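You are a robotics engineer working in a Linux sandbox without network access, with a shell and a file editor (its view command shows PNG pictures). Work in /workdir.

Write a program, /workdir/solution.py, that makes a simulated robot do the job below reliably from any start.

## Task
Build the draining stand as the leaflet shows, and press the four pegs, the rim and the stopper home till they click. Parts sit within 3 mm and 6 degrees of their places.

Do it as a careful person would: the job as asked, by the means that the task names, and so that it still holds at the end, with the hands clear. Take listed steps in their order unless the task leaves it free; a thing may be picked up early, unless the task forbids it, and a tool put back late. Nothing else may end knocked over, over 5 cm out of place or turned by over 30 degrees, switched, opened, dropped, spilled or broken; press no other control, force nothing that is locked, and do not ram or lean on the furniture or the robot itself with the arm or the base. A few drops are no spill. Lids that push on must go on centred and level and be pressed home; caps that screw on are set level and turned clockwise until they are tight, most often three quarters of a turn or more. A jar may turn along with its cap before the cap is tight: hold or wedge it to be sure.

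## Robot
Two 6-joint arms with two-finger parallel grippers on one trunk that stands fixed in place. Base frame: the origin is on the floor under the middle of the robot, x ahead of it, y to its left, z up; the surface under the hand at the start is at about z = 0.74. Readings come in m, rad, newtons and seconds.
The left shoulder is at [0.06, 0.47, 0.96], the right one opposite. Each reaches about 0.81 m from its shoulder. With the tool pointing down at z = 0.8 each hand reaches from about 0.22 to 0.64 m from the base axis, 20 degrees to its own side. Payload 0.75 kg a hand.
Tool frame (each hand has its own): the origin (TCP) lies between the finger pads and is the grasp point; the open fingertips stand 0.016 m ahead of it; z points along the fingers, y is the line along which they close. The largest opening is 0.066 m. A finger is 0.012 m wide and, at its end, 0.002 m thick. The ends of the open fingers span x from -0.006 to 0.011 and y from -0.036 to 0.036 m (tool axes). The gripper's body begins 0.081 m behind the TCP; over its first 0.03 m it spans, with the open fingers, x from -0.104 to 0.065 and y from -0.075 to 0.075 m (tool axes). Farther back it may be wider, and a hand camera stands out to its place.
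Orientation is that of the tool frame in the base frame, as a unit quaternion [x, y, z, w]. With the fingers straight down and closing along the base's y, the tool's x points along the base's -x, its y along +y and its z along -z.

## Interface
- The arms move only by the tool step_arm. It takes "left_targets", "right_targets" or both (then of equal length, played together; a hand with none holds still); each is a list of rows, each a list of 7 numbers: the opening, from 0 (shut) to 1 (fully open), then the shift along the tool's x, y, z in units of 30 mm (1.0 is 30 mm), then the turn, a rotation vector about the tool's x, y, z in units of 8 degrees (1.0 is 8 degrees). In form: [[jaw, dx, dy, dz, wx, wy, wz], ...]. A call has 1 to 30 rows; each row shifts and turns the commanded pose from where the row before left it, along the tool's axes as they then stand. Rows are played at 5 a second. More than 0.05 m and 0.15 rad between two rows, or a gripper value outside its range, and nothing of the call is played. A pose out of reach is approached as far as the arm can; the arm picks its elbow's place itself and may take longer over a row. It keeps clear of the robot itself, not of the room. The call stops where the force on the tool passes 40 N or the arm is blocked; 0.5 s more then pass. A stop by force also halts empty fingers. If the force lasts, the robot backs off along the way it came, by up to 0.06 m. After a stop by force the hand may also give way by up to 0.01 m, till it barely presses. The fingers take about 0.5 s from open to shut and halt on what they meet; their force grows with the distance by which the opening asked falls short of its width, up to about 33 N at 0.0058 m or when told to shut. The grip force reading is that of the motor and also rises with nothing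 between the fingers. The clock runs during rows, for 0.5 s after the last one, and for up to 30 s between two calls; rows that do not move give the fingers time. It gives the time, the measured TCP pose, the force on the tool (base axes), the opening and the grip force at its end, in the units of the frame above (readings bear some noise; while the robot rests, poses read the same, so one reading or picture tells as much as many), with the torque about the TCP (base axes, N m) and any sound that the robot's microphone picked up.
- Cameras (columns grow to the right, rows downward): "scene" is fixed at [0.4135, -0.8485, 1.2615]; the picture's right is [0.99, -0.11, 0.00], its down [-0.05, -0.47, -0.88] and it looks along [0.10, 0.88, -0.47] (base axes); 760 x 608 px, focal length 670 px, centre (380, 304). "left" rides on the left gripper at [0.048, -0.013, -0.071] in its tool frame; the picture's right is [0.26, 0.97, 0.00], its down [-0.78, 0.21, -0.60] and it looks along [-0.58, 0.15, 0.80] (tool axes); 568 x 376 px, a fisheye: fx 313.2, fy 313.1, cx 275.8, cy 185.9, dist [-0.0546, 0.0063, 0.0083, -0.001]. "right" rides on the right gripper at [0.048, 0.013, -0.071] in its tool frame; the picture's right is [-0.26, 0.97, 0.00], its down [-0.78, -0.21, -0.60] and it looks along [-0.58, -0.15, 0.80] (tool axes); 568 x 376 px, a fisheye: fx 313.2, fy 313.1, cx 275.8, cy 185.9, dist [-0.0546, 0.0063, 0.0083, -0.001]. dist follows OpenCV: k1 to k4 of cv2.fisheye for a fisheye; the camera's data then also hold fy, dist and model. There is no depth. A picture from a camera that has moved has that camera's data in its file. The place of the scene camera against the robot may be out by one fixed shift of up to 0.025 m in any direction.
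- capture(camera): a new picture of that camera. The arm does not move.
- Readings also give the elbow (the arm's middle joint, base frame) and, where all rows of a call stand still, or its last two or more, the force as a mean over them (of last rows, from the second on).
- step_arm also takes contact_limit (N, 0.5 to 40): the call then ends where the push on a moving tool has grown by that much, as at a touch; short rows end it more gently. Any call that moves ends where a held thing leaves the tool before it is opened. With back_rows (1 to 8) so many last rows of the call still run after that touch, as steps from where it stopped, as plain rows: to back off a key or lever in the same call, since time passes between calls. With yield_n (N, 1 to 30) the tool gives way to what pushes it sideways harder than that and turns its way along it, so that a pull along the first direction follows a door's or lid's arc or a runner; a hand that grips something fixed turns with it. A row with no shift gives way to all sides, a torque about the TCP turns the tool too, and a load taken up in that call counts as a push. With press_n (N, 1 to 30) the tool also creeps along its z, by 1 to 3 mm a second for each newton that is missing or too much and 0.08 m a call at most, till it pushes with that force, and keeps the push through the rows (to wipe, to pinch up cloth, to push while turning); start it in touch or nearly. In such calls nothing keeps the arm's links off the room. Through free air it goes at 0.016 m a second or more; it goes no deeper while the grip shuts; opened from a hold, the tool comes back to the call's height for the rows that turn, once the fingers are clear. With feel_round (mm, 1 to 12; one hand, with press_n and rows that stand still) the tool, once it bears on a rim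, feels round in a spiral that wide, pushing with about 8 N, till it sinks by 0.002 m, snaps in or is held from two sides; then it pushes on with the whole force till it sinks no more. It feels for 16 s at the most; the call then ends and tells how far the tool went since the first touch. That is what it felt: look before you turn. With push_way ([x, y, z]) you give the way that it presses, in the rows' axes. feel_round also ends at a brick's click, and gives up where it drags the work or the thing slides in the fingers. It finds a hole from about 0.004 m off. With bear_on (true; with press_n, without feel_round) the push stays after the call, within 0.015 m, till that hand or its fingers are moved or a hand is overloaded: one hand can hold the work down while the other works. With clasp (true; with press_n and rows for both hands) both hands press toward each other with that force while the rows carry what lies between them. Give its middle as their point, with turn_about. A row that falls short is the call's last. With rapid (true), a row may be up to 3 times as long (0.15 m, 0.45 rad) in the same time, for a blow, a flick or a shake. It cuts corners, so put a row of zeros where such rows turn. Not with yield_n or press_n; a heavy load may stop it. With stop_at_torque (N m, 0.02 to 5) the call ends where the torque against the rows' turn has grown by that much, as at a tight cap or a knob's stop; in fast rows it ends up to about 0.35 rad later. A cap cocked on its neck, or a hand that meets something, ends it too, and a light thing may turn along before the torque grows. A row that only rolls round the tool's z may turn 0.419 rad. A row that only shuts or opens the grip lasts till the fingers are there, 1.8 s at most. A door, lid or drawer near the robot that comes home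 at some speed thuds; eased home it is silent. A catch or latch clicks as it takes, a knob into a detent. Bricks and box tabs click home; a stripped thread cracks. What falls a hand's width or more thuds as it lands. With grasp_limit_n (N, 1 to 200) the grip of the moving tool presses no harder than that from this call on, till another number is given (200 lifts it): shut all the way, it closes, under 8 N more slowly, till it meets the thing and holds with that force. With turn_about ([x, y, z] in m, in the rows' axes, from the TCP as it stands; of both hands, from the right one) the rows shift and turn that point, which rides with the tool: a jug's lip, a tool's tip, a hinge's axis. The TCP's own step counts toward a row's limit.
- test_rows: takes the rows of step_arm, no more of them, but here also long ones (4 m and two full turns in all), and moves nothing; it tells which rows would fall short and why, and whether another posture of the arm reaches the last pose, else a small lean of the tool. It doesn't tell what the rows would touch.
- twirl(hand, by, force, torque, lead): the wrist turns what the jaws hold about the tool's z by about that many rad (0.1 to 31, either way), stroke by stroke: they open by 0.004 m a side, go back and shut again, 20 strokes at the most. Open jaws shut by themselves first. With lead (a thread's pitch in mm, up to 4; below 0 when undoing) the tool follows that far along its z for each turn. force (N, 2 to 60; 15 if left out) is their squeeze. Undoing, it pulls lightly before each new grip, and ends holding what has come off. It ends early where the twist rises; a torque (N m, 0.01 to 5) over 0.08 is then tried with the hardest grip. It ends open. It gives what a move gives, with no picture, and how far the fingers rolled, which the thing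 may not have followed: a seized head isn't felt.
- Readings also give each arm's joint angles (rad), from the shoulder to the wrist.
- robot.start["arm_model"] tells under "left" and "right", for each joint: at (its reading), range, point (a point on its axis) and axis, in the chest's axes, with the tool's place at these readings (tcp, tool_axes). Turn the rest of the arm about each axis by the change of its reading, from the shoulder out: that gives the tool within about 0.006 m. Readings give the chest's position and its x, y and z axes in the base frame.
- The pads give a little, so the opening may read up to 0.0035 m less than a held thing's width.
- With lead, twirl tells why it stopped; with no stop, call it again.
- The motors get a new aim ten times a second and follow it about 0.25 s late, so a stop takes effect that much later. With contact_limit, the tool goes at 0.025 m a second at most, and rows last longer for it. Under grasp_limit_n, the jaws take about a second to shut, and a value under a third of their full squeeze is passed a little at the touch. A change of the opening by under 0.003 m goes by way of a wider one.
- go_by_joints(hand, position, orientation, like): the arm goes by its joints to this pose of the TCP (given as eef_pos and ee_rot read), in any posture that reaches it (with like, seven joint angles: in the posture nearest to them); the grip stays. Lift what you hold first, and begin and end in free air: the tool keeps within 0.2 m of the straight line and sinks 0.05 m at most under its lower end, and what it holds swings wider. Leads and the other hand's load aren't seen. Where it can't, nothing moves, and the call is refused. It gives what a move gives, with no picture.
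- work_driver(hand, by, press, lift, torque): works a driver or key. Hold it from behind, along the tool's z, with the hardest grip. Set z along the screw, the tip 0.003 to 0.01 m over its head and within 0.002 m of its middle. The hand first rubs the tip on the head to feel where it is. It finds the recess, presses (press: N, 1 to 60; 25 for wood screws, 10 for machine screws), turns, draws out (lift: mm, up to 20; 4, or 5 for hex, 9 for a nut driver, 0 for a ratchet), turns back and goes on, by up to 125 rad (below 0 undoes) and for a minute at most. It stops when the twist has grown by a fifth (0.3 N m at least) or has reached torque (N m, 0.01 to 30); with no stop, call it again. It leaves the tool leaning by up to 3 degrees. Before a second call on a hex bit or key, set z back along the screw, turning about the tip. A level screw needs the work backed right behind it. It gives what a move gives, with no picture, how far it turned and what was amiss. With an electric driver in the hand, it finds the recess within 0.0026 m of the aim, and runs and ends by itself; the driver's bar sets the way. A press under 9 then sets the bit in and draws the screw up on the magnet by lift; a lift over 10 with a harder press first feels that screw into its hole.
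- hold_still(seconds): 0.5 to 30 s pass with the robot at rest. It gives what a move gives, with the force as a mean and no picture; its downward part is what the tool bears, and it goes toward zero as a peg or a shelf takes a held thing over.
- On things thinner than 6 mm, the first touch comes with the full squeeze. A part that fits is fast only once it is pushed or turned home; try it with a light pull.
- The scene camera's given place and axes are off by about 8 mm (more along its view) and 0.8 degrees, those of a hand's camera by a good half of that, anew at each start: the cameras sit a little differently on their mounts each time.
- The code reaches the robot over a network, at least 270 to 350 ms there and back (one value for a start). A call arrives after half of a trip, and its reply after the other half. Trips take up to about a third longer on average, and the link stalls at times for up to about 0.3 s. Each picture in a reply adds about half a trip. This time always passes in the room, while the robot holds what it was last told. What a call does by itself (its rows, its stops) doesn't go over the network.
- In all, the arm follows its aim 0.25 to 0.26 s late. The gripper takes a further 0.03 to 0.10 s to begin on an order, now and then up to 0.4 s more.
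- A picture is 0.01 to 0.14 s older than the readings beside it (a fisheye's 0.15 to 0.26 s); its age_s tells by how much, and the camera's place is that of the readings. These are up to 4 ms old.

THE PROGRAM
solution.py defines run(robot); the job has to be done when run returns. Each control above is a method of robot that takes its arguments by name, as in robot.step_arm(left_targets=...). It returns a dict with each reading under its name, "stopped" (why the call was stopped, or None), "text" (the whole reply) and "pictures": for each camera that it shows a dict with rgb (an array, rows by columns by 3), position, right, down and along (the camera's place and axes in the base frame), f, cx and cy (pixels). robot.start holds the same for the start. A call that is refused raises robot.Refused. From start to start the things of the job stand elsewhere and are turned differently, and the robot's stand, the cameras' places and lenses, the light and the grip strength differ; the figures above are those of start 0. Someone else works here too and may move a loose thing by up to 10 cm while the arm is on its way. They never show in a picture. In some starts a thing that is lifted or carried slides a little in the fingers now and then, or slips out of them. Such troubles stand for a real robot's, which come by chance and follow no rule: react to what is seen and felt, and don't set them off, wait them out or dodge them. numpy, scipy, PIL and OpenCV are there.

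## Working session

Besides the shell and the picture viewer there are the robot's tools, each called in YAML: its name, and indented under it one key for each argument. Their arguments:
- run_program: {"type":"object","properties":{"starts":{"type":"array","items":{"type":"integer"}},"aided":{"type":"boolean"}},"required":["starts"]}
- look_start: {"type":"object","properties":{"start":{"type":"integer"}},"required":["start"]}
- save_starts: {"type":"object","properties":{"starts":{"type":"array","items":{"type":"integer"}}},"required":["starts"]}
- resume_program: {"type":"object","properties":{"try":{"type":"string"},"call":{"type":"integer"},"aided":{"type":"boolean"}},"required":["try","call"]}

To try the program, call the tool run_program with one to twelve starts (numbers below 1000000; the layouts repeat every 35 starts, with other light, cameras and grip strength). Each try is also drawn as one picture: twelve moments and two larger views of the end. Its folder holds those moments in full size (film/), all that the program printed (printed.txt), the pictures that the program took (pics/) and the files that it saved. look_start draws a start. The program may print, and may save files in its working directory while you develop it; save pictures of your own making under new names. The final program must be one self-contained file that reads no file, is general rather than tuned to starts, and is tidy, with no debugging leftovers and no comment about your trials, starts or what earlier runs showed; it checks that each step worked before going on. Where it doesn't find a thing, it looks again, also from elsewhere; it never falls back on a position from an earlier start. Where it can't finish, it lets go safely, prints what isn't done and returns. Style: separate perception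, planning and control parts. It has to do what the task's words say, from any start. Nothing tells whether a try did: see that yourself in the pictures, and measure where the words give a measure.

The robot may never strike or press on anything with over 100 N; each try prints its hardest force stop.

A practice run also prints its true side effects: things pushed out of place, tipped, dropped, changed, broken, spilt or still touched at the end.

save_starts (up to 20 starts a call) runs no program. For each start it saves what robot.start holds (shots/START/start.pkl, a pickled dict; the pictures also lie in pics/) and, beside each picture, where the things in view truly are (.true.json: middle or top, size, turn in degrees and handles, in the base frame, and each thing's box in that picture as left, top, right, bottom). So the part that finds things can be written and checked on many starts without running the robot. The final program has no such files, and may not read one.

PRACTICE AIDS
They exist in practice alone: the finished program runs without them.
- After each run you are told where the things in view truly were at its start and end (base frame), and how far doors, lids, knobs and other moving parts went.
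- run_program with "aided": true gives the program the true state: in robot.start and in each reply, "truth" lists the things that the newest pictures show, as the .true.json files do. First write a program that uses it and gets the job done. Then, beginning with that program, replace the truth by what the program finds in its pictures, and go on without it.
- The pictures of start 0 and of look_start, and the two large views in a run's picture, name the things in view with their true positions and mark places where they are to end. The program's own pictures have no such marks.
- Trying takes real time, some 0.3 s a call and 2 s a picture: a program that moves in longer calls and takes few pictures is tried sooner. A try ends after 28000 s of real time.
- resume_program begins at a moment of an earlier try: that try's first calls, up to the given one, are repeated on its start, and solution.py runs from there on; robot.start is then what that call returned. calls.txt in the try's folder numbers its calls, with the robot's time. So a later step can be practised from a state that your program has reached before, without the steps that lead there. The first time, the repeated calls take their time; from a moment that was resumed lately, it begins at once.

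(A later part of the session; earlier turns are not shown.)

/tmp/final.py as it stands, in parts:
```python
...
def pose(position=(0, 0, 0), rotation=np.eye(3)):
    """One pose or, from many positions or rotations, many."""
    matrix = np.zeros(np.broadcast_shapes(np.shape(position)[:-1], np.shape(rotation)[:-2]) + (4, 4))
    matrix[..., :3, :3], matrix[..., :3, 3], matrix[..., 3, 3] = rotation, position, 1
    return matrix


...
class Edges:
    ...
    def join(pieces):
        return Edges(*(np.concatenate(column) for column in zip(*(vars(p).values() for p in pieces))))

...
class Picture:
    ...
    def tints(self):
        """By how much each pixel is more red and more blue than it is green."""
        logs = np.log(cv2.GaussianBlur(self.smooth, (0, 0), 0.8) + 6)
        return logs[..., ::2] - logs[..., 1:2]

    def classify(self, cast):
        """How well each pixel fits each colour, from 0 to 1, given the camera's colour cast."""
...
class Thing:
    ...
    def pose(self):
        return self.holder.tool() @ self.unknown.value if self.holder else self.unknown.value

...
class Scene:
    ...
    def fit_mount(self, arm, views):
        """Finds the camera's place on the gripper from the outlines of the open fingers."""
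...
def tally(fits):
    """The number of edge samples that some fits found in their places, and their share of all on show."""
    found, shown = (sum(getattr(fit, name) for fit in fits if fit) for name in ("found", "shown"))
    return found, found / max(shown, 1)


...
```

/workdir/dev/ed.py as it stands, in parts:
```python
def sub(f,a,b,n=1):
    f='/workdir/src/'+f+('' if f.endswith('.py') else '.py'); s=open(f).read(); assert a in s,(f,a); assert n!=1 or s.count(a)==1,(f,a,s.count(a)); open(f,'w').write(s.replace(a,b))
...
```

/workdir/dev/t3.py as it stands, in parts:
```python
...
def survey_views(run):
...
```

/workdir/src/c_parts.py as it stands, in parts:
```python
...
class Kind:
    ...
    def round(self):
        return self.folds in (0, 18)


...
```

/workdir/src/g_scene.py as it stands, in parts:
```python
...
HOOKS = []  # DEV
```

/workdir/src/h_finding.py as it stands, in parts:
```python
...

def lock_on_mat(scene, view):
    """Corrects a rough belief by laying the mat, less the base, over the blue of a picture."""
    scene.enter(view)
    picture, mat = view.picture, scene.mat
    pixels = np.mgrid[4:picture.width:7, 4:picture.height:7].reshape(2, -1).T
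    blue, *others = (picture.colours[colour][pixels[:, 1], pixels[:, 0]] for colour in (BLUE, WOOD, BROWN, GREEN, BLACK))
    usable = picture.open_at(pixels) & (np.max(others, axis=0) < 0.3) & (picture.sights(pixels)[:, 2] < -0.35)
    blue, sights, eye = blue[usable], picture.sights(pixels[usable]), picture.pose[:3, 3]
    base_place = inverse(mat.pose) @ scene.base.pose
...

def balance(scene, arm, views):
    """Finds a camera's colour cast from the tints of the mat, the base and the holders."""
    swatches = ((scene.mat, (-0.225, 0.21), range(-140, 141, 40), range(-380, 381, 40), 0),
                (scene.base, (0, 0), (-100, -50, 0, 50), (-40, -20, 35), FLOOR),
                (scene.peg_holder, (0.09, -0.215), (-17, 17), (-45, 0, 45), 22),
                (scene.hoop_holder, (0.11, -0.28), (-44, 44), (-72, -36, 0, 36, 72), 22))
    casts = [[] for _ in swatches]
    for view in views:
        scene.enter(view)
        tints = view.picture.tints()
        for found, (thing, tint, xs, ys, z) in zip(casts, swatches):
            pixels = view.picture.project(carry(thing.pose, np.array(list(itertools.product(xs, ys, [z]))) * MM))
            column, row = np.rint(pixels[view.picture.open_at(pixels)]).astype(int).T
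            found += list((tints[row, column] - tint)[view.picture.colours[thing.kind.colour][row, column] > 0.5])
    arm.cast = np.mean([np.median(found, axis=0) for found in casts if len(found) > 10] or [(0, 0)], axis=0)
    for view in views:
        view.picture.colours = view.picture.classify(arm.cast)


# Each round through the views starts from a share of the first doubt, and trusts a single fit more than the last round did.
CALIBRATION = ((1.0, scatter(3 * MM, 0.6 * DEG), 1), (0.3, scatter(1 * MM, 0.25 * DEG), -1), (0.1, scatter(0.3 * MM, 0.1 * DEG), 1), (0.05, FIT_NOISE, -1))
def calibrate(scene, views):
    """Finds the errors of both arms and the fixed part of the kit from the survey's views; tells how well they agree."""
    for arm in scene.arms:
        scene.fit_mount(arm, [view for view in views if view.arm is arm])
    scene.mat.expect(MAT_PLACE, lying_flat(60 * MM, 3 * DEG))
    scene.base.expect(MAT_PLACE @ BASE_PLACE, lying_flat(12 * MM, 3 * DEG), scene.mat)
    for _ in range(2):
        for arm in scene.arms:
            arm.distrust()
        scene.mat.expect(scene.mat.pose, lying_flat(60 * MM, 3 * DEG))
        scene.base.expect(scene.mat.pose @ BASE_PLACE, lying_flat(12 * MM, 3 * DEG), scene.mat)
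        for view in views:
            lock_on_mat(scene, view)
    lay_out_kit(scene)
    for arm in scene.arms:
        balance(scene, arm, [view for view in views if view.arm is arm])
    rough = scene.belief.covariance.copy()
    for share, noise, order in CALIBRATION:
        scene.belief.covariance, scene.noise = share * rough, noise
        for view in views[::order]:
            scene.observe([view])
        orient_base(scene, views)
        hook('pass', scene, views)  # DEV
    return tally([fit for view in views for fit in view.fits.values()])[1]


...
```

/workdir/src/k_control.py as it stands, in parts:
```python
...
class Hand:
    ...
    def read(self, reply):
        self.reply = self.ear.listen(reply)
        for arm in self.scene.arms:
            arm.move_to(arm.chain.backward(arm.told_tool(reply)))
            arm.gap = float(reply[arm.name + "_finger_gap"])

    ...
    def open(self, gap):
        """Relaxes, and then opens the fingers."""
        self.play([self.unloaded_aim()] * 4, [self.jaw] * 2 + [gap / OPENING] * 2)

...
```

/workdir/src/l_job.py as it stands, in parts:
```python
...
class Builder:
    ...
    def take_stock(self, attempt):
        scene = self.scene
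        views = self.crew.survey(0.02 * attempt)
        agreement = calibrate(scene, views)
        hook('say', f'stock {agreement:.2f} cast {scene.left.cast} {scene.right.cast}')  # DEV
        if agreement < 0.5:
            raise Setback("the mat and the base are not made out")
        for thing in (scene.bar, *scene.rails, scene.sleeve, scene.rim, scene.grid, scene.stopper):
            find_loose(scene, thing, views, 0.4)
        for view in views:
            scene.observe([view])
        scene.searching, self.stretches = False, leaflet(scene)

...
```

View /workdir/v/lk015_start40.png

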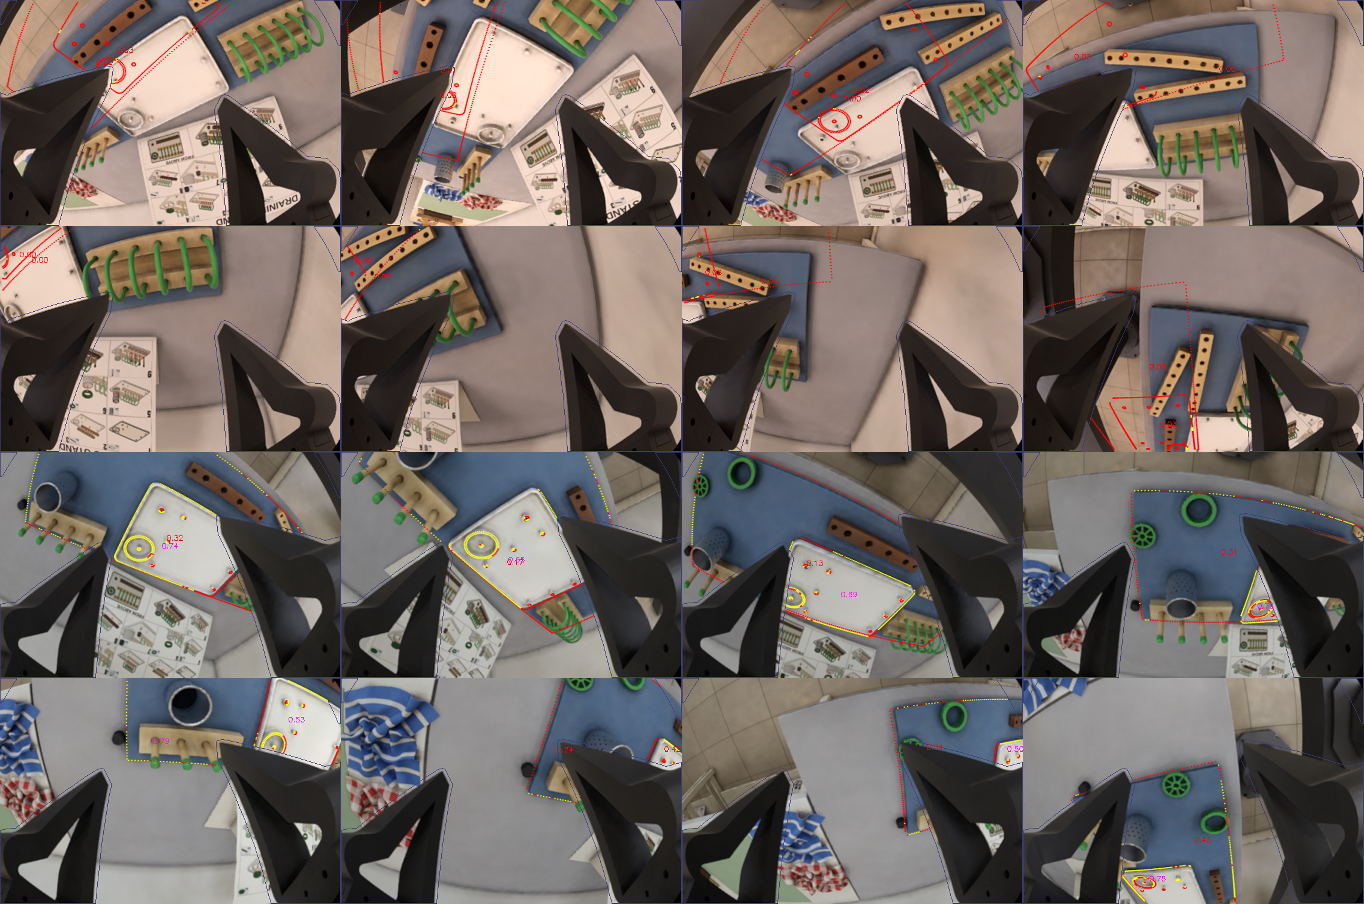

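```bash
cd /workdir; cat src/d_camera.py; cat dev/x4.py; cat dev/t3.py
```

```text
from c_parts import *  # DEV
# ======================================================================================
# Perception, part 1: pictures, colours and edges.
# ======================================================================================


class Picture:
    """One picture of a hand's fisheye camera, with its colour maps and the place of the camera."""

    def __init__(self, data, cast=(0, 0)):
        self.data = data
        self.rgb = np.asarray(data["rgb"])
        self.focal = np.array([data["f"], data.get("fy", data["f"])])
        self.centre = np.array([data["cx"], data["cy"]]) - 0.5
        self.dist = np.array(data["dist"])
        axes = np.array([data["right"], data["down"], data["along"]]).T
        self.told = pose(data["position"], Rotation.from_matrix(axes).as_matrix())
        self.pose = self.told
        self.height, self.width = self.rgb.shape[:2]
        self.smooth = cv2.GaussianBlur(self.rgb.astype(np.float32), (0, 0), 0.7)
        self.blocked = np.zeros((self.height, self.width), np.uint8)
        self.colours = self.classify(cast)

    def tints(self):
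        """By how much each pixel is more red and more blue than it is green."""
        logs = np.log(cv2.GaussianBlur(self.smooth, (0, 0), 0.8) + 6)
        return logs[..., ::2] - logs[..., 1:2]

    def classify(self, cast):
        """How well each pixel fits each colour, from 0 to 1, given the camera's colour cast."""
        red, blue = np.moveaxis(self.tints() - np.float32(cast), -1, 0)
        warm = red - blue
        bright = np.maximum(np.maximum(self.smooth[..., 0], self.smooth[..., 1]), self.smooth[..., 2])
        return {
            GREEN: ramp(-np.maximum(red, blue), 0.14, 0.32),
            WOOD: ramp(warm, 0.13, 0.29) * ramp(red, -0.10, 0.0) * ramp(red, 0.40, 0.26),
            BROWN: ramp(red, 0.17, 0.28) * ramp(red, 0.7, 0.55),
            WHITE: ramp(np.abs(warm), 0.38, 0.24) * ramp(np.abs(red + blue), 0.45, 0.3) * ramp(bright, 70, 120),
            BLACK: ramp(bright, 72, 44) * ramp(np.abs(warm), 0.42, 0.24) * ramp(red + blue, -0.5, -0.3),
            BLUE: ramp(-warm, 0.16, 0.30) * ramp(-warm, 0.78, 0.64),
            STEEL: ramp(warm, 0.42, 0.28) * ramp(red + blue, -0.45, -0.3),
        }

    @cached_property
    def spots(self):
        """The middles of small dark spots that lie in groups on a grey or bluish ground."""
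        shade = np.log(self.smooth[..., 2] + 12)
        lines = (np.ones((1, 11)), np.ones((11, 1)), np.eye(9), np.eye(9)[::-1])
        dips = [cv2.morphologyEx(shade, cv2.MORPH_CLOSE, line.astype(np.uint8)) - shade for line in lines]
        least, most = (cv2.GaussianBlur(pick(dips, axis=0), (0, 0), 0.8) for pick in (np.min, np.max))
        ground = cv2.blur(self.colours[STEEL], (11, 11))
        peaks = (least > 0.06) & (least > 0.35 * most) & (least >= cv2.dilate(least, np.ones((5, 5))))
        rows, columns = np.nonzero(peaks & (ground > 0.9) & (self.blocked == 0))
        spots = np.c_[columns, rows].astype(float)
        if len(spots) < 6:
            return spots[:0]
        groups = spots[np.argsort(np.linalg.norm(spots[:, None] - spots, axis=2), axis=1)[:, :6]]
        long, wide = np.linalg.svd(groups - groups.mean(axis=1, keepdims=True), compute_uv=False).T
        return spots[(wide > 0.3 * long) & (long < 70)]

    def pixels(self, points):
        """Where points, given in the camera's frame, show."""
        off = np.maximum(np.hypot(points[:, 0], points[:, 1]), 1e-12)
        angle = np.arctan2(off, points[:, 2])
        return points[:, :2] * (self.bend(angle) / off)[:, None] * self.focal + self.centre

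    def bend(self, angle):
        square = np.minimum(angle, 1.4) ** 2
        k = self.dist
        return angle * (1 + square * (k[0] + square * (k[1] + square * (k[2] + square * k[3]))))

    def project(self, points):
        return self.pixels(carry(inverse(self.pose), np.atleast_2d(points)))

    def sights(self, pixels):
        """The lines of sight of pixels, in the base frame."""
        flat = (np.atleast_2d(pixels) - self.centre) / self.focal
        off = np.maximum(np.linalg.norm(flat, axis=1), 1e-9)
        table = np.linspace(0, 1.4, 400)
        angle = np.interp(off, self.bend(table), table)
        return np.c_[flat * (np.sin(angle) / off)[:, None], np.cos(angle)] @ self.pose[:3, :3].T

    def on_level(self, pixels, z):
        """Where the lines of sight of pixels meet the level plane at height z."""
        ways = self.sights(pixels)
        return self.pose[:3, 3] + ways * ((z - self.pose[2, 3]) / np.minimum(ways[:, 2], -1e-3))[:, None]

    def block_out(self, hulls):
        """Marks the pixels behind convex pieces, given by their corners, and those outside the lens's circle."""
        mask = np.zeros_like(self.blocked)
        between = np.linspace(0, 1, 8, endpoint=False)[None, :, None]
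        for hull in hulls:
            points = carry(inverse(self.pose), hull)
            if points[:, 2].max() > 0.005:
                points[:, 2] = np.maximum(points[:, 2], 0.002)
                order = cv2.convexHull((points[:, :2] / points[:, 2:]).astype(np.float32), returnPoints=False)[:, 0]
                ways = unit(points[order])
                line = (ways[:, None] * (1 - between) + np.roll(ways, -1, axis=0)[:, None] * between).reshape(-1, 3)
                cv2.fillPoly(mask, [np.rint(self.pixels(line)).astype(np.int32)], 1)
        rows, columns = np.ogrid[:self.height, :self.width]
        mask[np.hypot(columns - self.centre[0], rows - self.centre[1]) > 1.0 * self.focal[0]] = 1
        self.blocked = cv2.dilate(mask, cv2.getStructuringElement(cv2.MORPH_ELLIPSE, (11, 11)))

    def open_at(self, pixels, border=4):
        """Which pixels lie in the picture and not behind the robot."""
        column, row = np.rint(np.clip(pixels, -1, 1e4)).astype(int).T
        inside = (column >= border) & (column < self.width - border) & (row >= border) & (row < self.height - border)
        inside[inside] = self.blocked[row[inside], column[inside]] == 0
        return inside

    def find_edges(self, pixels, normals, edges, reach):
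        """Along each normal, the offset (px) of the best edge of the right kind, and its strength."""
        stride = 0.5 if reach <= 6 else 1.0
        side, half = int(2.5 / stride), int(1 / stride)
        offsets = np.arange(-int(reach / stride) - side - 1, int(reach / stride) + side + 2) * stride
        places = pixels[:, None] + offsets[None, :, None] * normals[:, None]
        along = normals[:, None, ::-1] * (1, -1) * np.where(edges.kind == SPOT, 0.3, 1.0)[:, None, None]
        rgb = sum(sample(self.smooth, places + k * along) for k in (-1, 0, 1)) / 3
        own = np.zeros(places.shape[:2], np.float32)
        for colour in np.unique(edges.colour):
            own[edges.colour == colour] = sample(self.colours[colour], places[edges.colour == colour])

        def at(values, shift):
            return values[:, side + shift:len(offsets) - side + shift]

        fall = at(rgb, -half) - at(rgb, half)
        level = 25 + 0.5 * (at(rgb, -half) + at(rgb, half)).max(axis=2)
        by_colour = ((edges.kind == OUTLINE) & (edges.colour != WHITE) & (edges.colour != BLACK))[:, None]
        dark = ((edges.kind == OUTLINE) & (edges.colour == BLACK))[:, None]
        steep = np.where(by_colour | (edges.kind == SEAM)[:, None], np.linalg.norm(fall, axis=2),
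                         np.maximum(fall.mean(axis=2) * np.where(dark, -1.7, 1.7), 0))
        parting = np.maximum(ramp(at(own, -side) - at(own, side), 0.1, 0.6), 0.4 * ramp(steep / level, 0.2, 0.4))
        gate = at(own, -side) * np.where(by_colour, parting, 1)
        peak = (steep[:, 1:-1] >= steep[:, :-2]) & (steep[:, 1:-1] > steep[:, 2:])
        contrast = (steep / level)[:, 1:-1]
        strength = peak * gate[:, 1:-1] * ramp(contrast, 0.04, 0.18)
        centres = offsets[side + 1:-side - 1]
        best = np.argmax(strength * (0.4 + np.minimum(contrast, 0.8)) / (1 + (centres / reach) ** 2), axis=1)
        rows = np.arange(len(pixels))
        a, b, c = (steep[rows, best + k] for k in range(3))
        found = centres[best] + stride * 0.5 * (a - c) / np.minimum(a - 2 * b + c, -1e-6) * peak[rows, best]
        return found, strength[rows, best] * self.open_at(pixels + found[:, None] * normals, 2)


def sample(image, pixels):
    """The values of an image at a table of pixels."""
    return cv2.remap(image, pixels.astype(np.float32), None, cv2.INTER_LINEAR, borderMode=cv2.BORDER_REPLICATE)
from t3 import *
for s in sys.argv[1:]:
    S,V,truth=survey_views(s); k=[0]
    def on(n,*a):
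        if n=='pass':
            print(k[0],'mat',S.mat.pose[:3,3]*1e3,round(yaw_of(S.mat.pose)/DEG,1),' '.join(f'{tally(list(v.fits.values()))[1]:.2f}' for v in V),S.left.errors(S.left.joints)/DEG,S.right.errors(S.right.joints)/DEG); k[0]+=1
    import h_finding; lo=h_finding.lay_out_kit
    def lo2(sc):
        lo(sc); ims=[]
        for v in V:
            S.enter(v); ims.append(draw(v.picture,{t:refine(v.picture,t.shape,t.pose,t.pose,1e-12*np.eye(6),(),(2,)) for t in (S.mat,S.base)}))
        sheet(ims,f'../v/lk{s}.png',4,0.6)
    h_finding.lay_out_kit=lo2
    HOOKS[:]=[on]; print(calibrate(S,V)); h_finding.lay_out_kit=lo
    sheet([draw(v.picture,v.fits) for v in V],f'../v/sv{s}.png',4,0.6)
from vis import *
from rec import *
import json
def survey_views(run):
    R=Replay(f'/workdir/runs/{run}/log.pkl'); S=Scene(R.start); H=Hand(R,S,S.left,Ear()); V=[]; truth={}
    for nm,kw,rep in R.log[1:]:
        if nm=='capture':
            a=S.left if kw['camera']=='left' else S.right; V.append(S.view(a,unpack(rep)['pictures'][a.name]))
            for t in rep.get('truth') or []: truth[(t['name'],tuple(np.round(t['centre'],3)))]=t
            if len(V)==16: break
        else: H.read(rep)
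    return S,V,list(truth.values())
NAME={'base':'draining base','rail':'plate rail','peg bar':'peg bar','hoop':'plate hoop','peg':'glass peg','grid':'drain grid','sleeve':'cutlery sleeve','rim':'sleeve rim','stopper':'stopper'}
def compare(t,truth):
    c=[x for x in truth if NAME.get(t.kind.name,'?') in x['name']]
    if not c: return f'at {t.middle*1e3} T{angle_between(t.pose[:3,2],EZ)/DEG:.0f}'
    x=min(c,key=lambda x:norm(t.middle-x['centre'])); return f"{np.round((t.middle-x['centre'])*1e3).astype(int)} T{angle_between(t.pose[:3,2],EZ)/DEG:.0f}/{x['tilt']}"
if __name__=='__main__':
  for s in sys.argv[1:]:
    S,V,truth=survey_views(f'009_start{s}' if '_' not in s else s); t0=time.time(); seen={}; sc={}
    HOOKS[:]=[lambda n,*a: sc.__setitem__(a[1],a[2]) if n=='found' else None]
    ag=calibrate(S,V); t1=time.time()
    for t in[S.bar,*S.rails,S.sleeve,S.rim,S.grid,S.stopper]: find_loose(S,t,V,0.6)
    t2=time.time()
    for v in V: S.observe([v])
    print(s,f'agree {ag:.2f} time {t1-t0:.0f}+{t2-t1:.0f} yaw {yaw_of(S.base.pose)/DEG:.1f}','base',compare(S.base,truth),'hoop',compare(S.hoops[0],truth),'peg',compare(S.pegs[0],truth))
    print('   ',' | '.join(f'{t.kind.name} {sc[t]:.2f} {compare(t,truth) if t.found else "LOST"}' for t in sc))
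    sheet([draw(v.picture,v.fits) for v in V],f'../v/sv{s}.png',4)
```

View /workdir/v/lk015_start46.png

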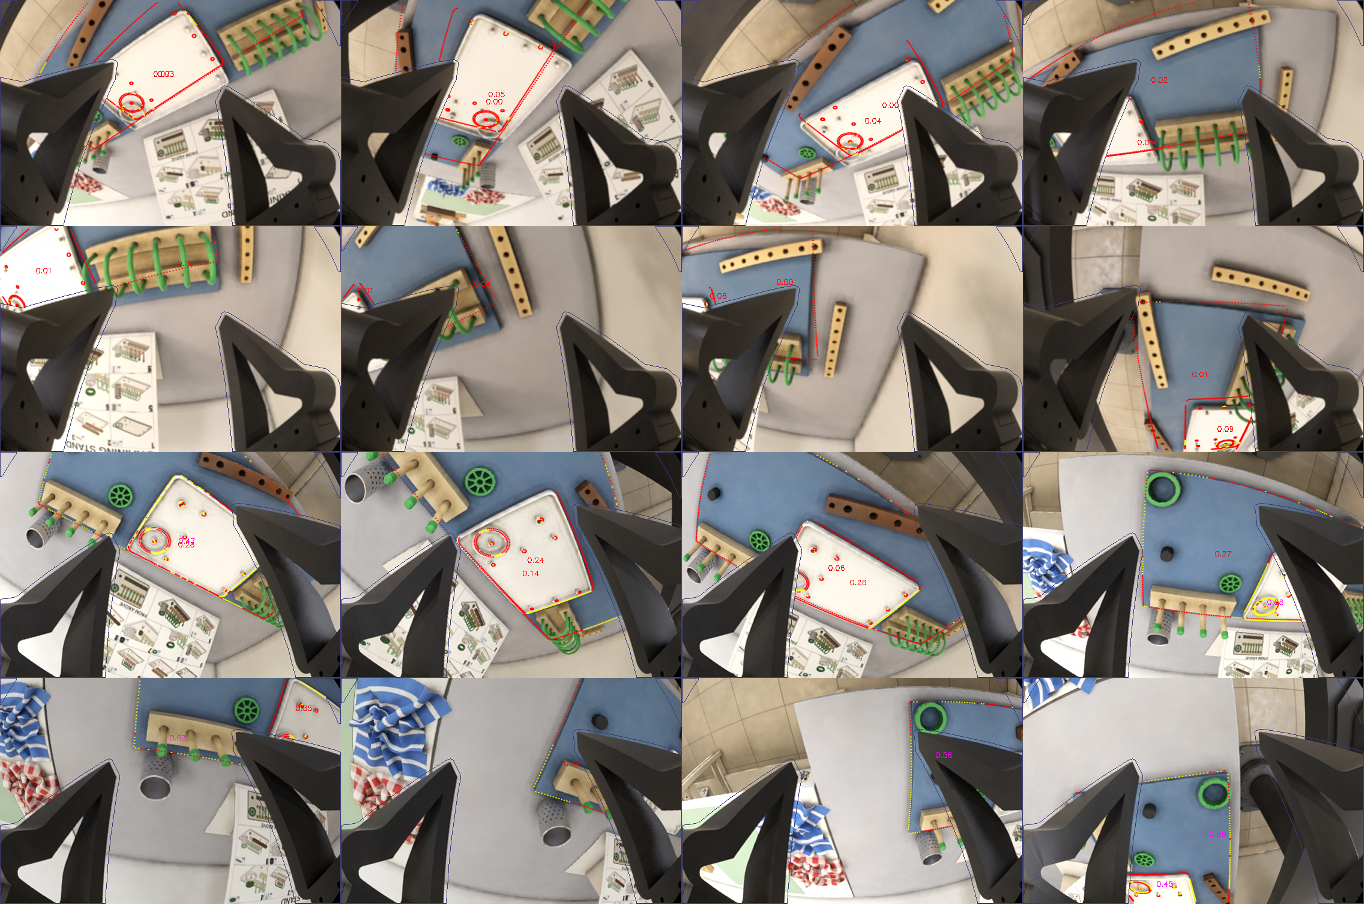

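```bash
cd /workdir/dev; ls ../runs | grep -v 009_ | tr '\n' ' '; ls ../runs | grep -c 009_; grep -h "^ *stock\|stock " ../runs/01[2-5]*/say.txt | cut -c1-120 | head -40; cat par.sh
```

```text
002_start1 004_start0 005_start8 006_start15 006_start8 007_start15 008_start0 008_start3 010_start8 011_start8 012_start70 012_start77 012_start78 012_start99 013_start52 013_start64 013_start69 013_start77 014_start36 014_start37 014_start38 014_start39 015_start40 015_start44 015_start45 015_start46 015_start47 015_start48 015_start49 015_start51 12
34 stock 0.70 cast [ 0.1 -0.1] [ 0.04 -0.1 ]
34 stock 0.74 cast [ 0.02 -0.07] [-0.09 -0.1 ]
34 stock 0.74 cast [ 0.05 -0.08] [ 0.01 -0.1 ]
34 stock 0.70 cast [ 0.04 -0.08] [ 0.03 -0.1 ]
34 stock 0.77 cast [ 0.06 -0.05] [ 0.02 -0.03]
34 stock 0.76 cast [ 0.04 -0.05] [ 0.   -0.04]
34 stock 0.73 cast [ 0.05 -0.04] [ 0.04 -0.02]
34 stock 0.76 cast [-0.02 -0.01] [-0.04 -0.02]
34 stock 0.80 cast [ 0.01 -0.02] [ 0.06 -0.04]
34 stock 0.76 cast [ 0.02 -0.04] [-0.03 -0.01]
34 stock 0.79 cast [ 0.05 -0.03] [ 0.06 -0.05]
34 stock 0.76 cast [ 0.02 -0.08] [ 0.03 -0.09]
34 stock 0.31 cast [0.08 0.03] [ 0.01 -0.03]
68 stock 0.77 cast [ 0.13 -0.07] [ 0.02 -0.03]
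34 stock 0.79 cast [ 0.02 -0.04] [-0.02 -0.  ]
34 stock 0.79 cast [ 0.05 -0.06] [ 0.03 -0.02]
34 stock 0.47 cast [ 0.06 -0.09] [ 0.02 -0.04]
68 stock 0.76 cast [ 0.06 -0.08] [ 0.03 -0.05]
34 stock 0.79 cast [ 0.01 -0.08] [ 0.03 -0.1 ]
34 stock 0.78 cast [ 0.03 -0.05] [ 0.03 -0.04]
34 stock 0.78 cast [ 0.01 -0.02] [-0.01 -0.  ]
34 stock 0.79 cast [ 0.   -0.01] [-0.03  0.  ]
# par.sh script args...: runs a script on two halves of the arguments
s=$1; shift; export OMP_NUM_THREADS=1 OPENBLAS_NUM_THREADS=1
A=$(printf '%s\n' "$@" | awk 'NR%2==0'); B=$(printf '%s\n' "$@" | awk 'NR%2==1')
python $s $A > /tmp/a.txt 2>&1 & python $s $B > /tmp/b.txt 2>&1; wait; cat /tmp/a.txt /tmp/b.txt | cut -c1-${W:-250}
```

```bash
cd /workdir/dev; cat > x5.py <<'E'
from t3 import *
def rough(views):
    t=np.vstack([v.picture.tints()[::3,::3][(v.arm.lens.blocked[::3,::3]==0)&(v.picture.smooth[::3,::3].min(axis=2)>40)&(v.picture.smooth[::3,::3].max(axis=2)<240)] for v in views])
    H,_,_=np.histogram2d(*t.T,bins=100,range=[(-.5,.5)]*2)
    return ndimage.gaussian_filter(H,1.5),t
ims=[]
for s in sys.argv[1:]:
    S,V,truth=survey_views(s); out=s
    for a in S.arms:
        H,t=rough([v for v in V if v.arm is a])
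        ims.append(cv2.resize(np.uint8(255*np.sqrt(H/H.max())),None,fx=2,fy=2))
        c=lambda k:np.round((np.array(np.unravel_index(k,H.shape))+.5)/100-.5,3)
        B=H.copy(); i,j=np.mgrid[:100,:100]; B[(i-j)>-14]=0
        out+=f'  {a.name} top {c(H.argmax())} blue {c(B.argmax())} med {np.round(np.median(t,axis=0),3)}'
    print(out,flush=True)
n=8
ims+=[ims[0]*0]*(-len(ims)%n)
cv2.imwrite('../v/hist.png',np.vstack([np.hstack(ims[i:i+n]) for i in range(0,len(ims),n)]))
E
python x5.py 012_start70 012_start77 012_start78 012_start99 013_start52 013_start64 013_start69 014_start36 014_start37 014_start38 014_start39 015_start40 015_start44 015_start45 015_start46 015_start47 2>&1 | cut -c1-250
```

```text
012_start70  left top [ 0.04 -0.07] blue [-0.2  0.2] med [ 0.03 -0.06]  right top [-0.01  0.01] blue [-0.26  0.23] med [ 0. -0.]
012_start77  left top [-0.04  0.04] blue [-0.26  0.23] med [-0.03 -0.01]  right top [-0.04  0.03] blue [-0.29  0.24] med [-0.04  0.01]
012_start78  left top [ 0.01 -0.01] blue [-0.2   0.17] med [ 0.01 -0.02]  right top [ 0.01 -0.01] blue [-0.23  0.2 ] med [ 0.   -0.01]
012_start99  left top [ 0.01 -0.04] blue [-0.18  0.14] med [ 0.01 -0.04]  right top [ 0.04 -0.03] blue [-0.18  0.17] med [ 0.03 -0.02]
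013_start52  left top [ 0.06 -0.04] blue [-0.14  0.17] med [ 0.06 -0.04]  right top [0.01 0.01] blue [-0.23  0.23] med [ 0.02 -0.01]
013_start64  left top [ 0.04 -0.01] blue [-0.17  0.18] med [ 0.04 -0.04]  right top [ 0.01 -0.01] blue [-0.23  0.21] med [ 0.02 -0.01]
013_start69  left top [ 0.04 -0.03] blue [-0.17  0.18] med [ 0.05 -0.03]  right top [0.03 0.03] blue [-0.18  0.23] med [0.03 0.02]
014_start36  left top [0.01 0.01] blue [-0.2  0.2] med [ 0.01 -0.01]  right top [0.04 0.01] blue [-0.18  0.2 ] med [ 0.04 -0.01]
014_start37  left top [ 0.01 -0.01] blue [-0.21  0.2 ] med [ 0.01 -0.03]  right top [-0.04  0.04] blue [-0.28  0.24] med [-0.04  0.02]
014_start38  left top [0.04 0.01] blue [-0.17  0.2 ] med [ 0.04 -0.02]  right top [ 0.04 -0.01] blue [-0.2   0.21] med [ 0.05 -0.02]
014_start39  left top [ 0.01 -0.06] blue [-0.2   0.15] med [ 0.01 -0.06]  right top [ 0.01 -0.04] blue [-0.2   0.15] med [ 0.02 -0.05]
015_start40  left top [ 0.12 -0.06] blue [-0.07  0.14] med [ 0.13 -0.07]  right top [0.01 0.01] blue [-0.23  0.23] med [0.01 0.  ]
015_start44  left top [0.01 0.01] blue [-0.23  0.21] med [ 0.02 -0.03]  right top [-0.03  0.03] blue [-0.28  0.24] med [-0.03  0.02]
015_start45  left top [ 0.04 -0.04] blue [-0.15  0.15] med [ 0.05 -0.04]  right top [0.03 0.01] blue [-0.2   0.23] med [0.03 0.01]
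015_start46  left top [ 0.07 -0.07] blue [-0.12  0.12] med [ 0.07 -0.08]  right top [ 0.03 -0.01] blue [-0.18  0.17] med [ 0.02 -0.02]
015_start47  left top [ 0.01 -0.06] blue [-0.2   0.14] med [ 0.01 -0.06]  right top [ 0.03 -0.07] blue [-0.2   0.15] med [ 0.03 -0.07]
```

```bash
cd /workdir/dev; cp -r ../src ../old/src_015; cat ed.py; python - <<'E'
from ed import *
f='../src/h_finding.py'
s=open(f).read()
a=s.index('def balance('); b=s.index('# Each round through the views')
s=s[:a]+'''def balance(arm, views):
    """Finds a camera's colour cast: most of what it sees in a survey is the grey of the table."""
    tints = [view.picture.tints()[(arm.lens.blocked == 0) & (view.picture.smooth.min(axis=2) > 40) & (view.picture.smooth.max(axis=2) < 240)]
             for view in views]
    arm.cast = np.median(np.vstack(tints), axis=0) - TABLE_TINT
    for view in views:
        view.picture.colours = view.picture.classify(arm.cast)


'''+s[b:]
s=s.replace('''    for arm in scene.arms:
        scene.fit_mount(arm, [view for view in views if view.arm is arm])
''','''    own_views = {arm: [view for view in views if view.arm is arm] for arm in scene.arms}
    for arm, own in own_views.items():
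        scene.fit_mount(arm, own)
        balance(arm, own)
''').replace('''    for arm in scene.arms:
        balance(scene, arm, [view for view in views if view.arm is arm])
''','').replace('''    return tally([fit for view in views for fit in view.fits.values()])[1]
''','''    return min(tally([fit for view in own for fit in view.fits.values()])[1] for own in own_views.values())
''').replace("tells how well they agree.","tells how well the worse arm's agree.").replace('''def lock_on_mat(''','''TABLE_TINT = (0.0, 0.02)


def lock_on_mat(''',1).replace("# ======================================================================================\n\n\nTABLE_TINT","# ======================================================================================\n\nTABLE_TINT")
open(f,'w').write(s)
E
cat > x6.py <<'E'
from t3 import *
for s in sys.argv[1:]:
    S,V,truth=survey_views(f'009_start{s}' if '_' not in s else s); t0=time.time(); out=[]
    HOOKS[:]=[lambda n,*a: out.append('/'.join(f'{tally([f for v in V if v.arm is arm for f in v.fits.values()])[1]:.2f}' for arm in S.arms)) if n=='pass' else None]
    ag=calibrate(S,V)
    print(s,f'{ag:.2f}',out,f'{time.time()-t0:.0f}s',S.left.cast,S.right.cast,S.mat.pose[:2,3]*1e3,flush=True)
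E
ls ../runs | grep 009_ | tr '\n' ' '; time bash par.sh x6.py $(ls ../runs | grep '^01[2-5]')
```

```text
def sub(f,a,b,n=1):
    f='/workdir/src/'+f+('' if f.endswith('.py') else '.py'); s=open(f).read(); assert a in s,(f,a); assert n!=1 or s.count(a)==1,(f,a,s.count(a)); open(f,'w').write(s.replace(a,b))
def between(f,a,b,new):
    f='/workdir/src/'+f+('' if f.endswith('.py') else '.py'); s=open(f).read(); i=s.index(a); k=s.index(b,i+1) if b else len(s); open(f,'w').write(s[:i]+new+s[k:])
009_start0 009_start15 009_start17 009_start20 009_start21 009_start24 009_start28 009_start29 009_start33 009_start34 009_start6 009_start7 012_start77 0.75 ['0.77/0.77', '0.77/0.78', '0.76/0.77', '0.75/0.77'] 12s [-0.03 -0.03] [-0.04 -0.01] [527.46  10.21]
012_start99 0.74 ['0.75/0.71', '0.77/0.74', '0.77/0.74', '0.76/0.74'] 14s [ 0.01 -0.06] [ 0.03 -0.04] [486.69  10.51]
013_start64 0.72 ['0.78/0.70', '0.82/0.73', '0.81/0.73', '0.80/0.72'] 13s [ 0.04 -0.05] [ 0.02 -0.03] [482.41  12.37]
013_start77 0.76 ['0.77/0.78', '0.77/0.78', '0.76/0.78', '0.76/0.78'] 12s [-0.03 -0.03] [-0.04 -0.01] [527.15   9.9 ]
014_start37 0.75 ['0.79/0.78', '0.78/0.78', '0.77/0.78', '0.75/0.77'] 12s [ 0.01 -0.05] [-0.04  0.  ] [474.7   14.25]
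014_start39 0.74 ['0.81/0.77', '0.80/0.76', '0.79/0.75', '0.78/0.74'] 12s [ 0.01 -0.08] [ 0.02 -0.07] [475.65  12.87]
015_start44 0.76 ['0.83/0.77', '0.83/0.78', '0.82/0.77', '0.81/0.76'] 12s [ 0.02 -0.04] [-0.03  0.  ] [479.4   16.43]
015_start46 0.75 ['0.78/0.77', '0.78/0.78', '0.77/0.77', '0.75/0.77'] 15s [ 0.07 -0.09] [ 0.02 -0.04] [480.81  10.38]
015_start48 0.74 ['0.82/0.76', '0.82/0.76', '0.81/0.75', '0.81/0.74'] 13s [ 0.03 -0.06] [ 0.02 -0.03] [471.83  29.46]
015_start51 0.77 ['0.83/0.78', '0.83/0.77', '0.83/0.78', '0.82/0.77'] 13s [-0.   -0.01] [-0.03  0.01] [472.91  14.33]
012_start70 0.72 ['0.77/0.73', '0.77/0.73', '0.78/0.73', '0.77/0.72'] 12s [ 0.03 -0.08] [ 0.   -0.02] [489.31  60.81]
012_start78 0.71 ['0.83/0.70', '0.83/0.71', '0.83/0.71', '0.82/0.71'] 13s [ 0.01 -0.04] [ 0.   -0.03] [478.35  10.34]
013_start52 0.75 ['0.80/0.75', '0.80/0.76', '0.79/0.75', '0.78/0.75'] 12s [ 0.06 -0.06] [ 0.02 -0.03] [475.17   0.6 ]
013_start69 0.71 ['0.78/0.71', '0.77/0.71', '0.77/0.71', '0.75/0.71'] 14s [ 0.04 -0.05] [0.03 0.  ] [483.09  13.61]
014_start36 0.78 ['0.85/0.79', '0.84/0.79', '0.84/0.79', '0.83/0.78'] 12s [ 0.01 -0.03] [ 0.04 -0.03] [480.11  10.99]
014_start38 0.78 ['0.83/0.78', '0.82/0.78', '0.81/0.78', '0.81/0.78'] 12s [ 0.04 -0.04] [ 0.05 -0.04] [477.94  16.71]
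015_start40 0.72 ['0.81/0.73', '0.81/0.74', '0.81/0.73', '0.80/0.72'] 13s [ 0.13 -0.09] [ 0.01 -0.02] [480.11  16.96]
015_start45 0.73 ['0.85/0.73', '0.85/0.73', '0.85/0.73', '0.84/0.73'] 13s [ 0.05 -0.06] [ 0.03 -0.01] [431.64 105.82]
015_start47 0.77 ['0.83/0.77', '0.83/0.78', '0.83/0.77', '0.82/0.77'] 14s [ 0.01 -0.08] [ 0.03 -0.09] [480.67  15.04]
015_start49 0.77 ['0.82/0.77', '0.82/0.77', '0.80/0.77', '0.80/0.77'] 13s [-0.   -0.04] [-0.02  0.  ] [475.29  32.59]
real	2m12.571s
user	4m13.762s
sys	0m1.133s
```

```bash
cd /workdir/dev; python - <<'E'
from ed import *
sub('l_job','if agreement < 0.5:','if agreement < (0.62 if attempt < 2 else 0.5):')
E
grep -n "MOVED peg " ../runs/01[2-5]*/say.txt | cut -c1-170 | head -40; sed -n '/^17[0-9] /,/^24[0-9] /p' ../runs/015_start51/say.txt | cut -c1-200 | head -120
```

```text
../runs/012_start70/say.txt:313:451    MOVED peg [ -6.97 -14.03  -4.09  -9.93   4.65   0.03] agr 0.80
../runs/012_start70/say.txt:351:501    MOVED peg [ 0.36  0.24 -0.2   0.74 -0.6   0.  ] agr 0.70
../runs/012_start70/say.txt:386:542    MOVED peg [-1.55  1.89  0.48  2.05 -0.34  0.01] agr 0.54
../runs/012_start78/say.txt:241:377    MOVED peg [ 0.72 -0.72 -0.78  0.32 -0.89  0.  ] agr 0.80
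../runs/013_start52/say.txt:241:377    MOVED peg [ 0.79  3.78 -0.85  2.5  -0.46  0.03] 34 0.36 -> 44 0.48
../runs/013_start52/say.txt:258:398    MOVED peg [ 5.    1.99 -0.63  1.38 -3.61  0.  ] 37 0.39 -> 45 0.47
../runs/015_start45/say.txt:150:332    MOVED peg [-14.55 -45.48   4.34 -33.63   9.12   0.03] 16 0.31 -> 50 0.55
../runs/015_start45/say.txt:154:336    MOVED peg [-11.17  -6.13 -62.06 -37.02   0.     7.01] 11 0.11 -> 30 0.62
../runs/015_start45/say.txt:155:341    MOVED peg [ -3.11 -26.63  -1.86  -0.5   -0.     2.19] 56 0.48 -> 110 0.96
../runs/015_start45/say.txt:160:350    MOVED peg [-16.15 -21.8   -0.53 -15.59  10.4   -0.13] 16 0.30 -> 45 0.47
../runs/015_start46/say.txt:17:84    MOVED peg bar [ 2.82  0.26 -0.04  0.5  -2.16 -0.89] 22 0.46 -> 41 0.89
../runs/015_start46/say.txt:106:238    MOVED peg bar [ 1.52  0.88  0.23  1.14 -2.58  0.04] 98 0.57 -> 152 0.87
../runs/015_start46/say.txt:127:269    MOVED peg [-19.65  18.44   2.1    7.93  -0.55   0.01] 14 0.25 -> 53 0.64
../runs/015_start46/say.txt:216:545    MOVED peg holder [ 0.55  0.01  0.01 -0.   -0.01  0.82] 87 0.59 -> 106 0.72
../runs/015_start49/say.txt:100:350    MOVED peg bar [-0.43  0.04  1.95 -2.12 -2.41 -0.62] 50 0.63 -> 66 0.80
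../runs/015_start49/say.txt:124:419    MOVED peg holder [ 1.24  0.2  -0.    0.   -0.   -0.16] 37 0.72 -> 46 0.88
../runs/015_start49/say.txt:187:596    MOVED peg [-9.    0.02  0.35  0.58  5.61  0.  ] 38 0.48 -> 47 0.59
../runs/015_start51/say.txt:106:239    MOVED peg [-15.72 -39.2    7.06 -27.04  10.3   -0.06] 12 0.23 -> 43 0.51
../runs/015_start51/say.txt:204:429    MOVED peg [-12.94 -39.65  11.61 -25.04   8.05   0.13] 25 0.33 -> 47 0.82
../runs/015_start51/say.txt:251:522    MOVED peg [ 1.27  0.9  -0.74  2.22  4.41  0.9 ] 20 0.42 -> 30 0.59
../runs/015_start51/say.txt:255:529    MOVED peg [  8.95 -10.12  -0.52  -3.73  -5.64   0.04] 59 0.55 -> 106 0.73
171    held 0.70 gap 56.8
173    watch 0.00 -> 0.74
177    over ['base', 'rim']: miss 2.17 h 23.0 tilt 0.5 r0.60 l0.77 F [-4.7 -3.7 -0.9] gap 56.8
178    settle [0.98 0.13 0.97]
179    settle [-0.33  0.23 -0.05]
179    aligned: miss 0.40 h 10.5 tilt 0.2  F [-0.6 -0.1 -3.8] gap 56.8
180    pecked: miss 0.80 h 1.2 tilt 0.0  F [ 0.6  0.  -0.7] gap 56.8
181    press 3: miss 0.27 h 0.3 tilt 0.2  F [ 2.6  2.  10.7] gap 56.4
182    press 7: miss 1.73 h -3.8 tilt 0.4  F [12.4 11.3 18.7] gap 56.7
183    press 11: miss 3.32 h -4.8 tilt 0.9  F [-8.5 -8.  21.5] gap 56.7
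186    MOVED rim [ 8.46  3.23 26.47  1.02 -2.54  0.01] 8 0.08 -> 169 0.78
186    doubted: miss 1.54 h 4.2 tilt 0.3  F [-2.8 -0.9 -7.6] gap 55.2
186 SETBACK the rim has not gone into its seat
188    watch 0.00 -> 0.44
191    over ['base', 'rim']: miss 0.89 h 25.1 tilt 0.9 r0.65 l0.88 F [3.6 2.2 0.1] gap 55.2
192    settle [ 0.05  0.26 -2.64]
193    settle [-0.1  -0.17 -2.69]
194    settle [0.08 0.33 0.05]
194    aligned: miss 0.34 h 10.5 tilt 0.0  F [-0.2 -0.6 -4.3] gap 55.2
195    pecked: miss 0.83 h 1.3 tilt 0.1  F [4.9 5.3 0.5] gap 55.2
196    press 3: miss 0.39 h 0.3 tilt 0.3  F [-5.6 -6.   8.7] gap 55.2
197    press 7: miss 3.97 h -10.6 tilt 1.3  F [ 7.9  8.1 11.2] gap 55.5
198 SETBACK the rim slipped out of the fingers
213    MOVED base [ 4.87 -0.73  0.02  0.02 -0.01  1.92] 117 0.48 -> 195 0.80
213    found rim 0.83 [571.97 -87.19 845.09] T0
213  grip rim right cost 0.4 (0, 0, 12) lean 30 gap 66
218    settle [ 0.74 -0.32 -0.63]
219    gripped 56.9 of 57.6
220    press 3: miss 1.32 h 0.6 tilt 0.1  F [-10.9  -7.7   9.8] gap 56.9
221    press 7: miss 3.47 h -8.9 tilt 1.2  F [-2.7 -1.8 13. ] gap 56.9
224    MOVED rim [ 3.98  1.86 12.94 -0.06 -2.76  0.05] 3 0.02 -> 93 0.75
224    doubted: miss 1.38 h 2.2 tilt 1.6  F [4.4 4.2 0.1] gap 55.9
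228    left True False rel [104.51  45.07  85.14]: miss 1.26 h 0.8 tilt 0.1 r0.86 l0.78 
228 == checkpoint stopper real 938 cpu 77
228  aside peg to [385.66 -60.33 758.9 ] yaw 0
228  grip peg right cost 1.5 (0, 0, 91) lean 60 gap 31
231    watch 0.00 -> 0.36
236    settle [-0.07 -0.35  0.64]
237    gripped 12.8 of 13.8
239    MOVED peg [-15.72 -39.2    7.06 -27.04  10.3   -0.06] 12 0.23 -> 43 0.51
239    held 0.51 gap 12.8
239    set down at [ 385.66 -110.33  758.9 ] drop 0 unrest 0
241 INJECT drop of peg at row 5/27
```

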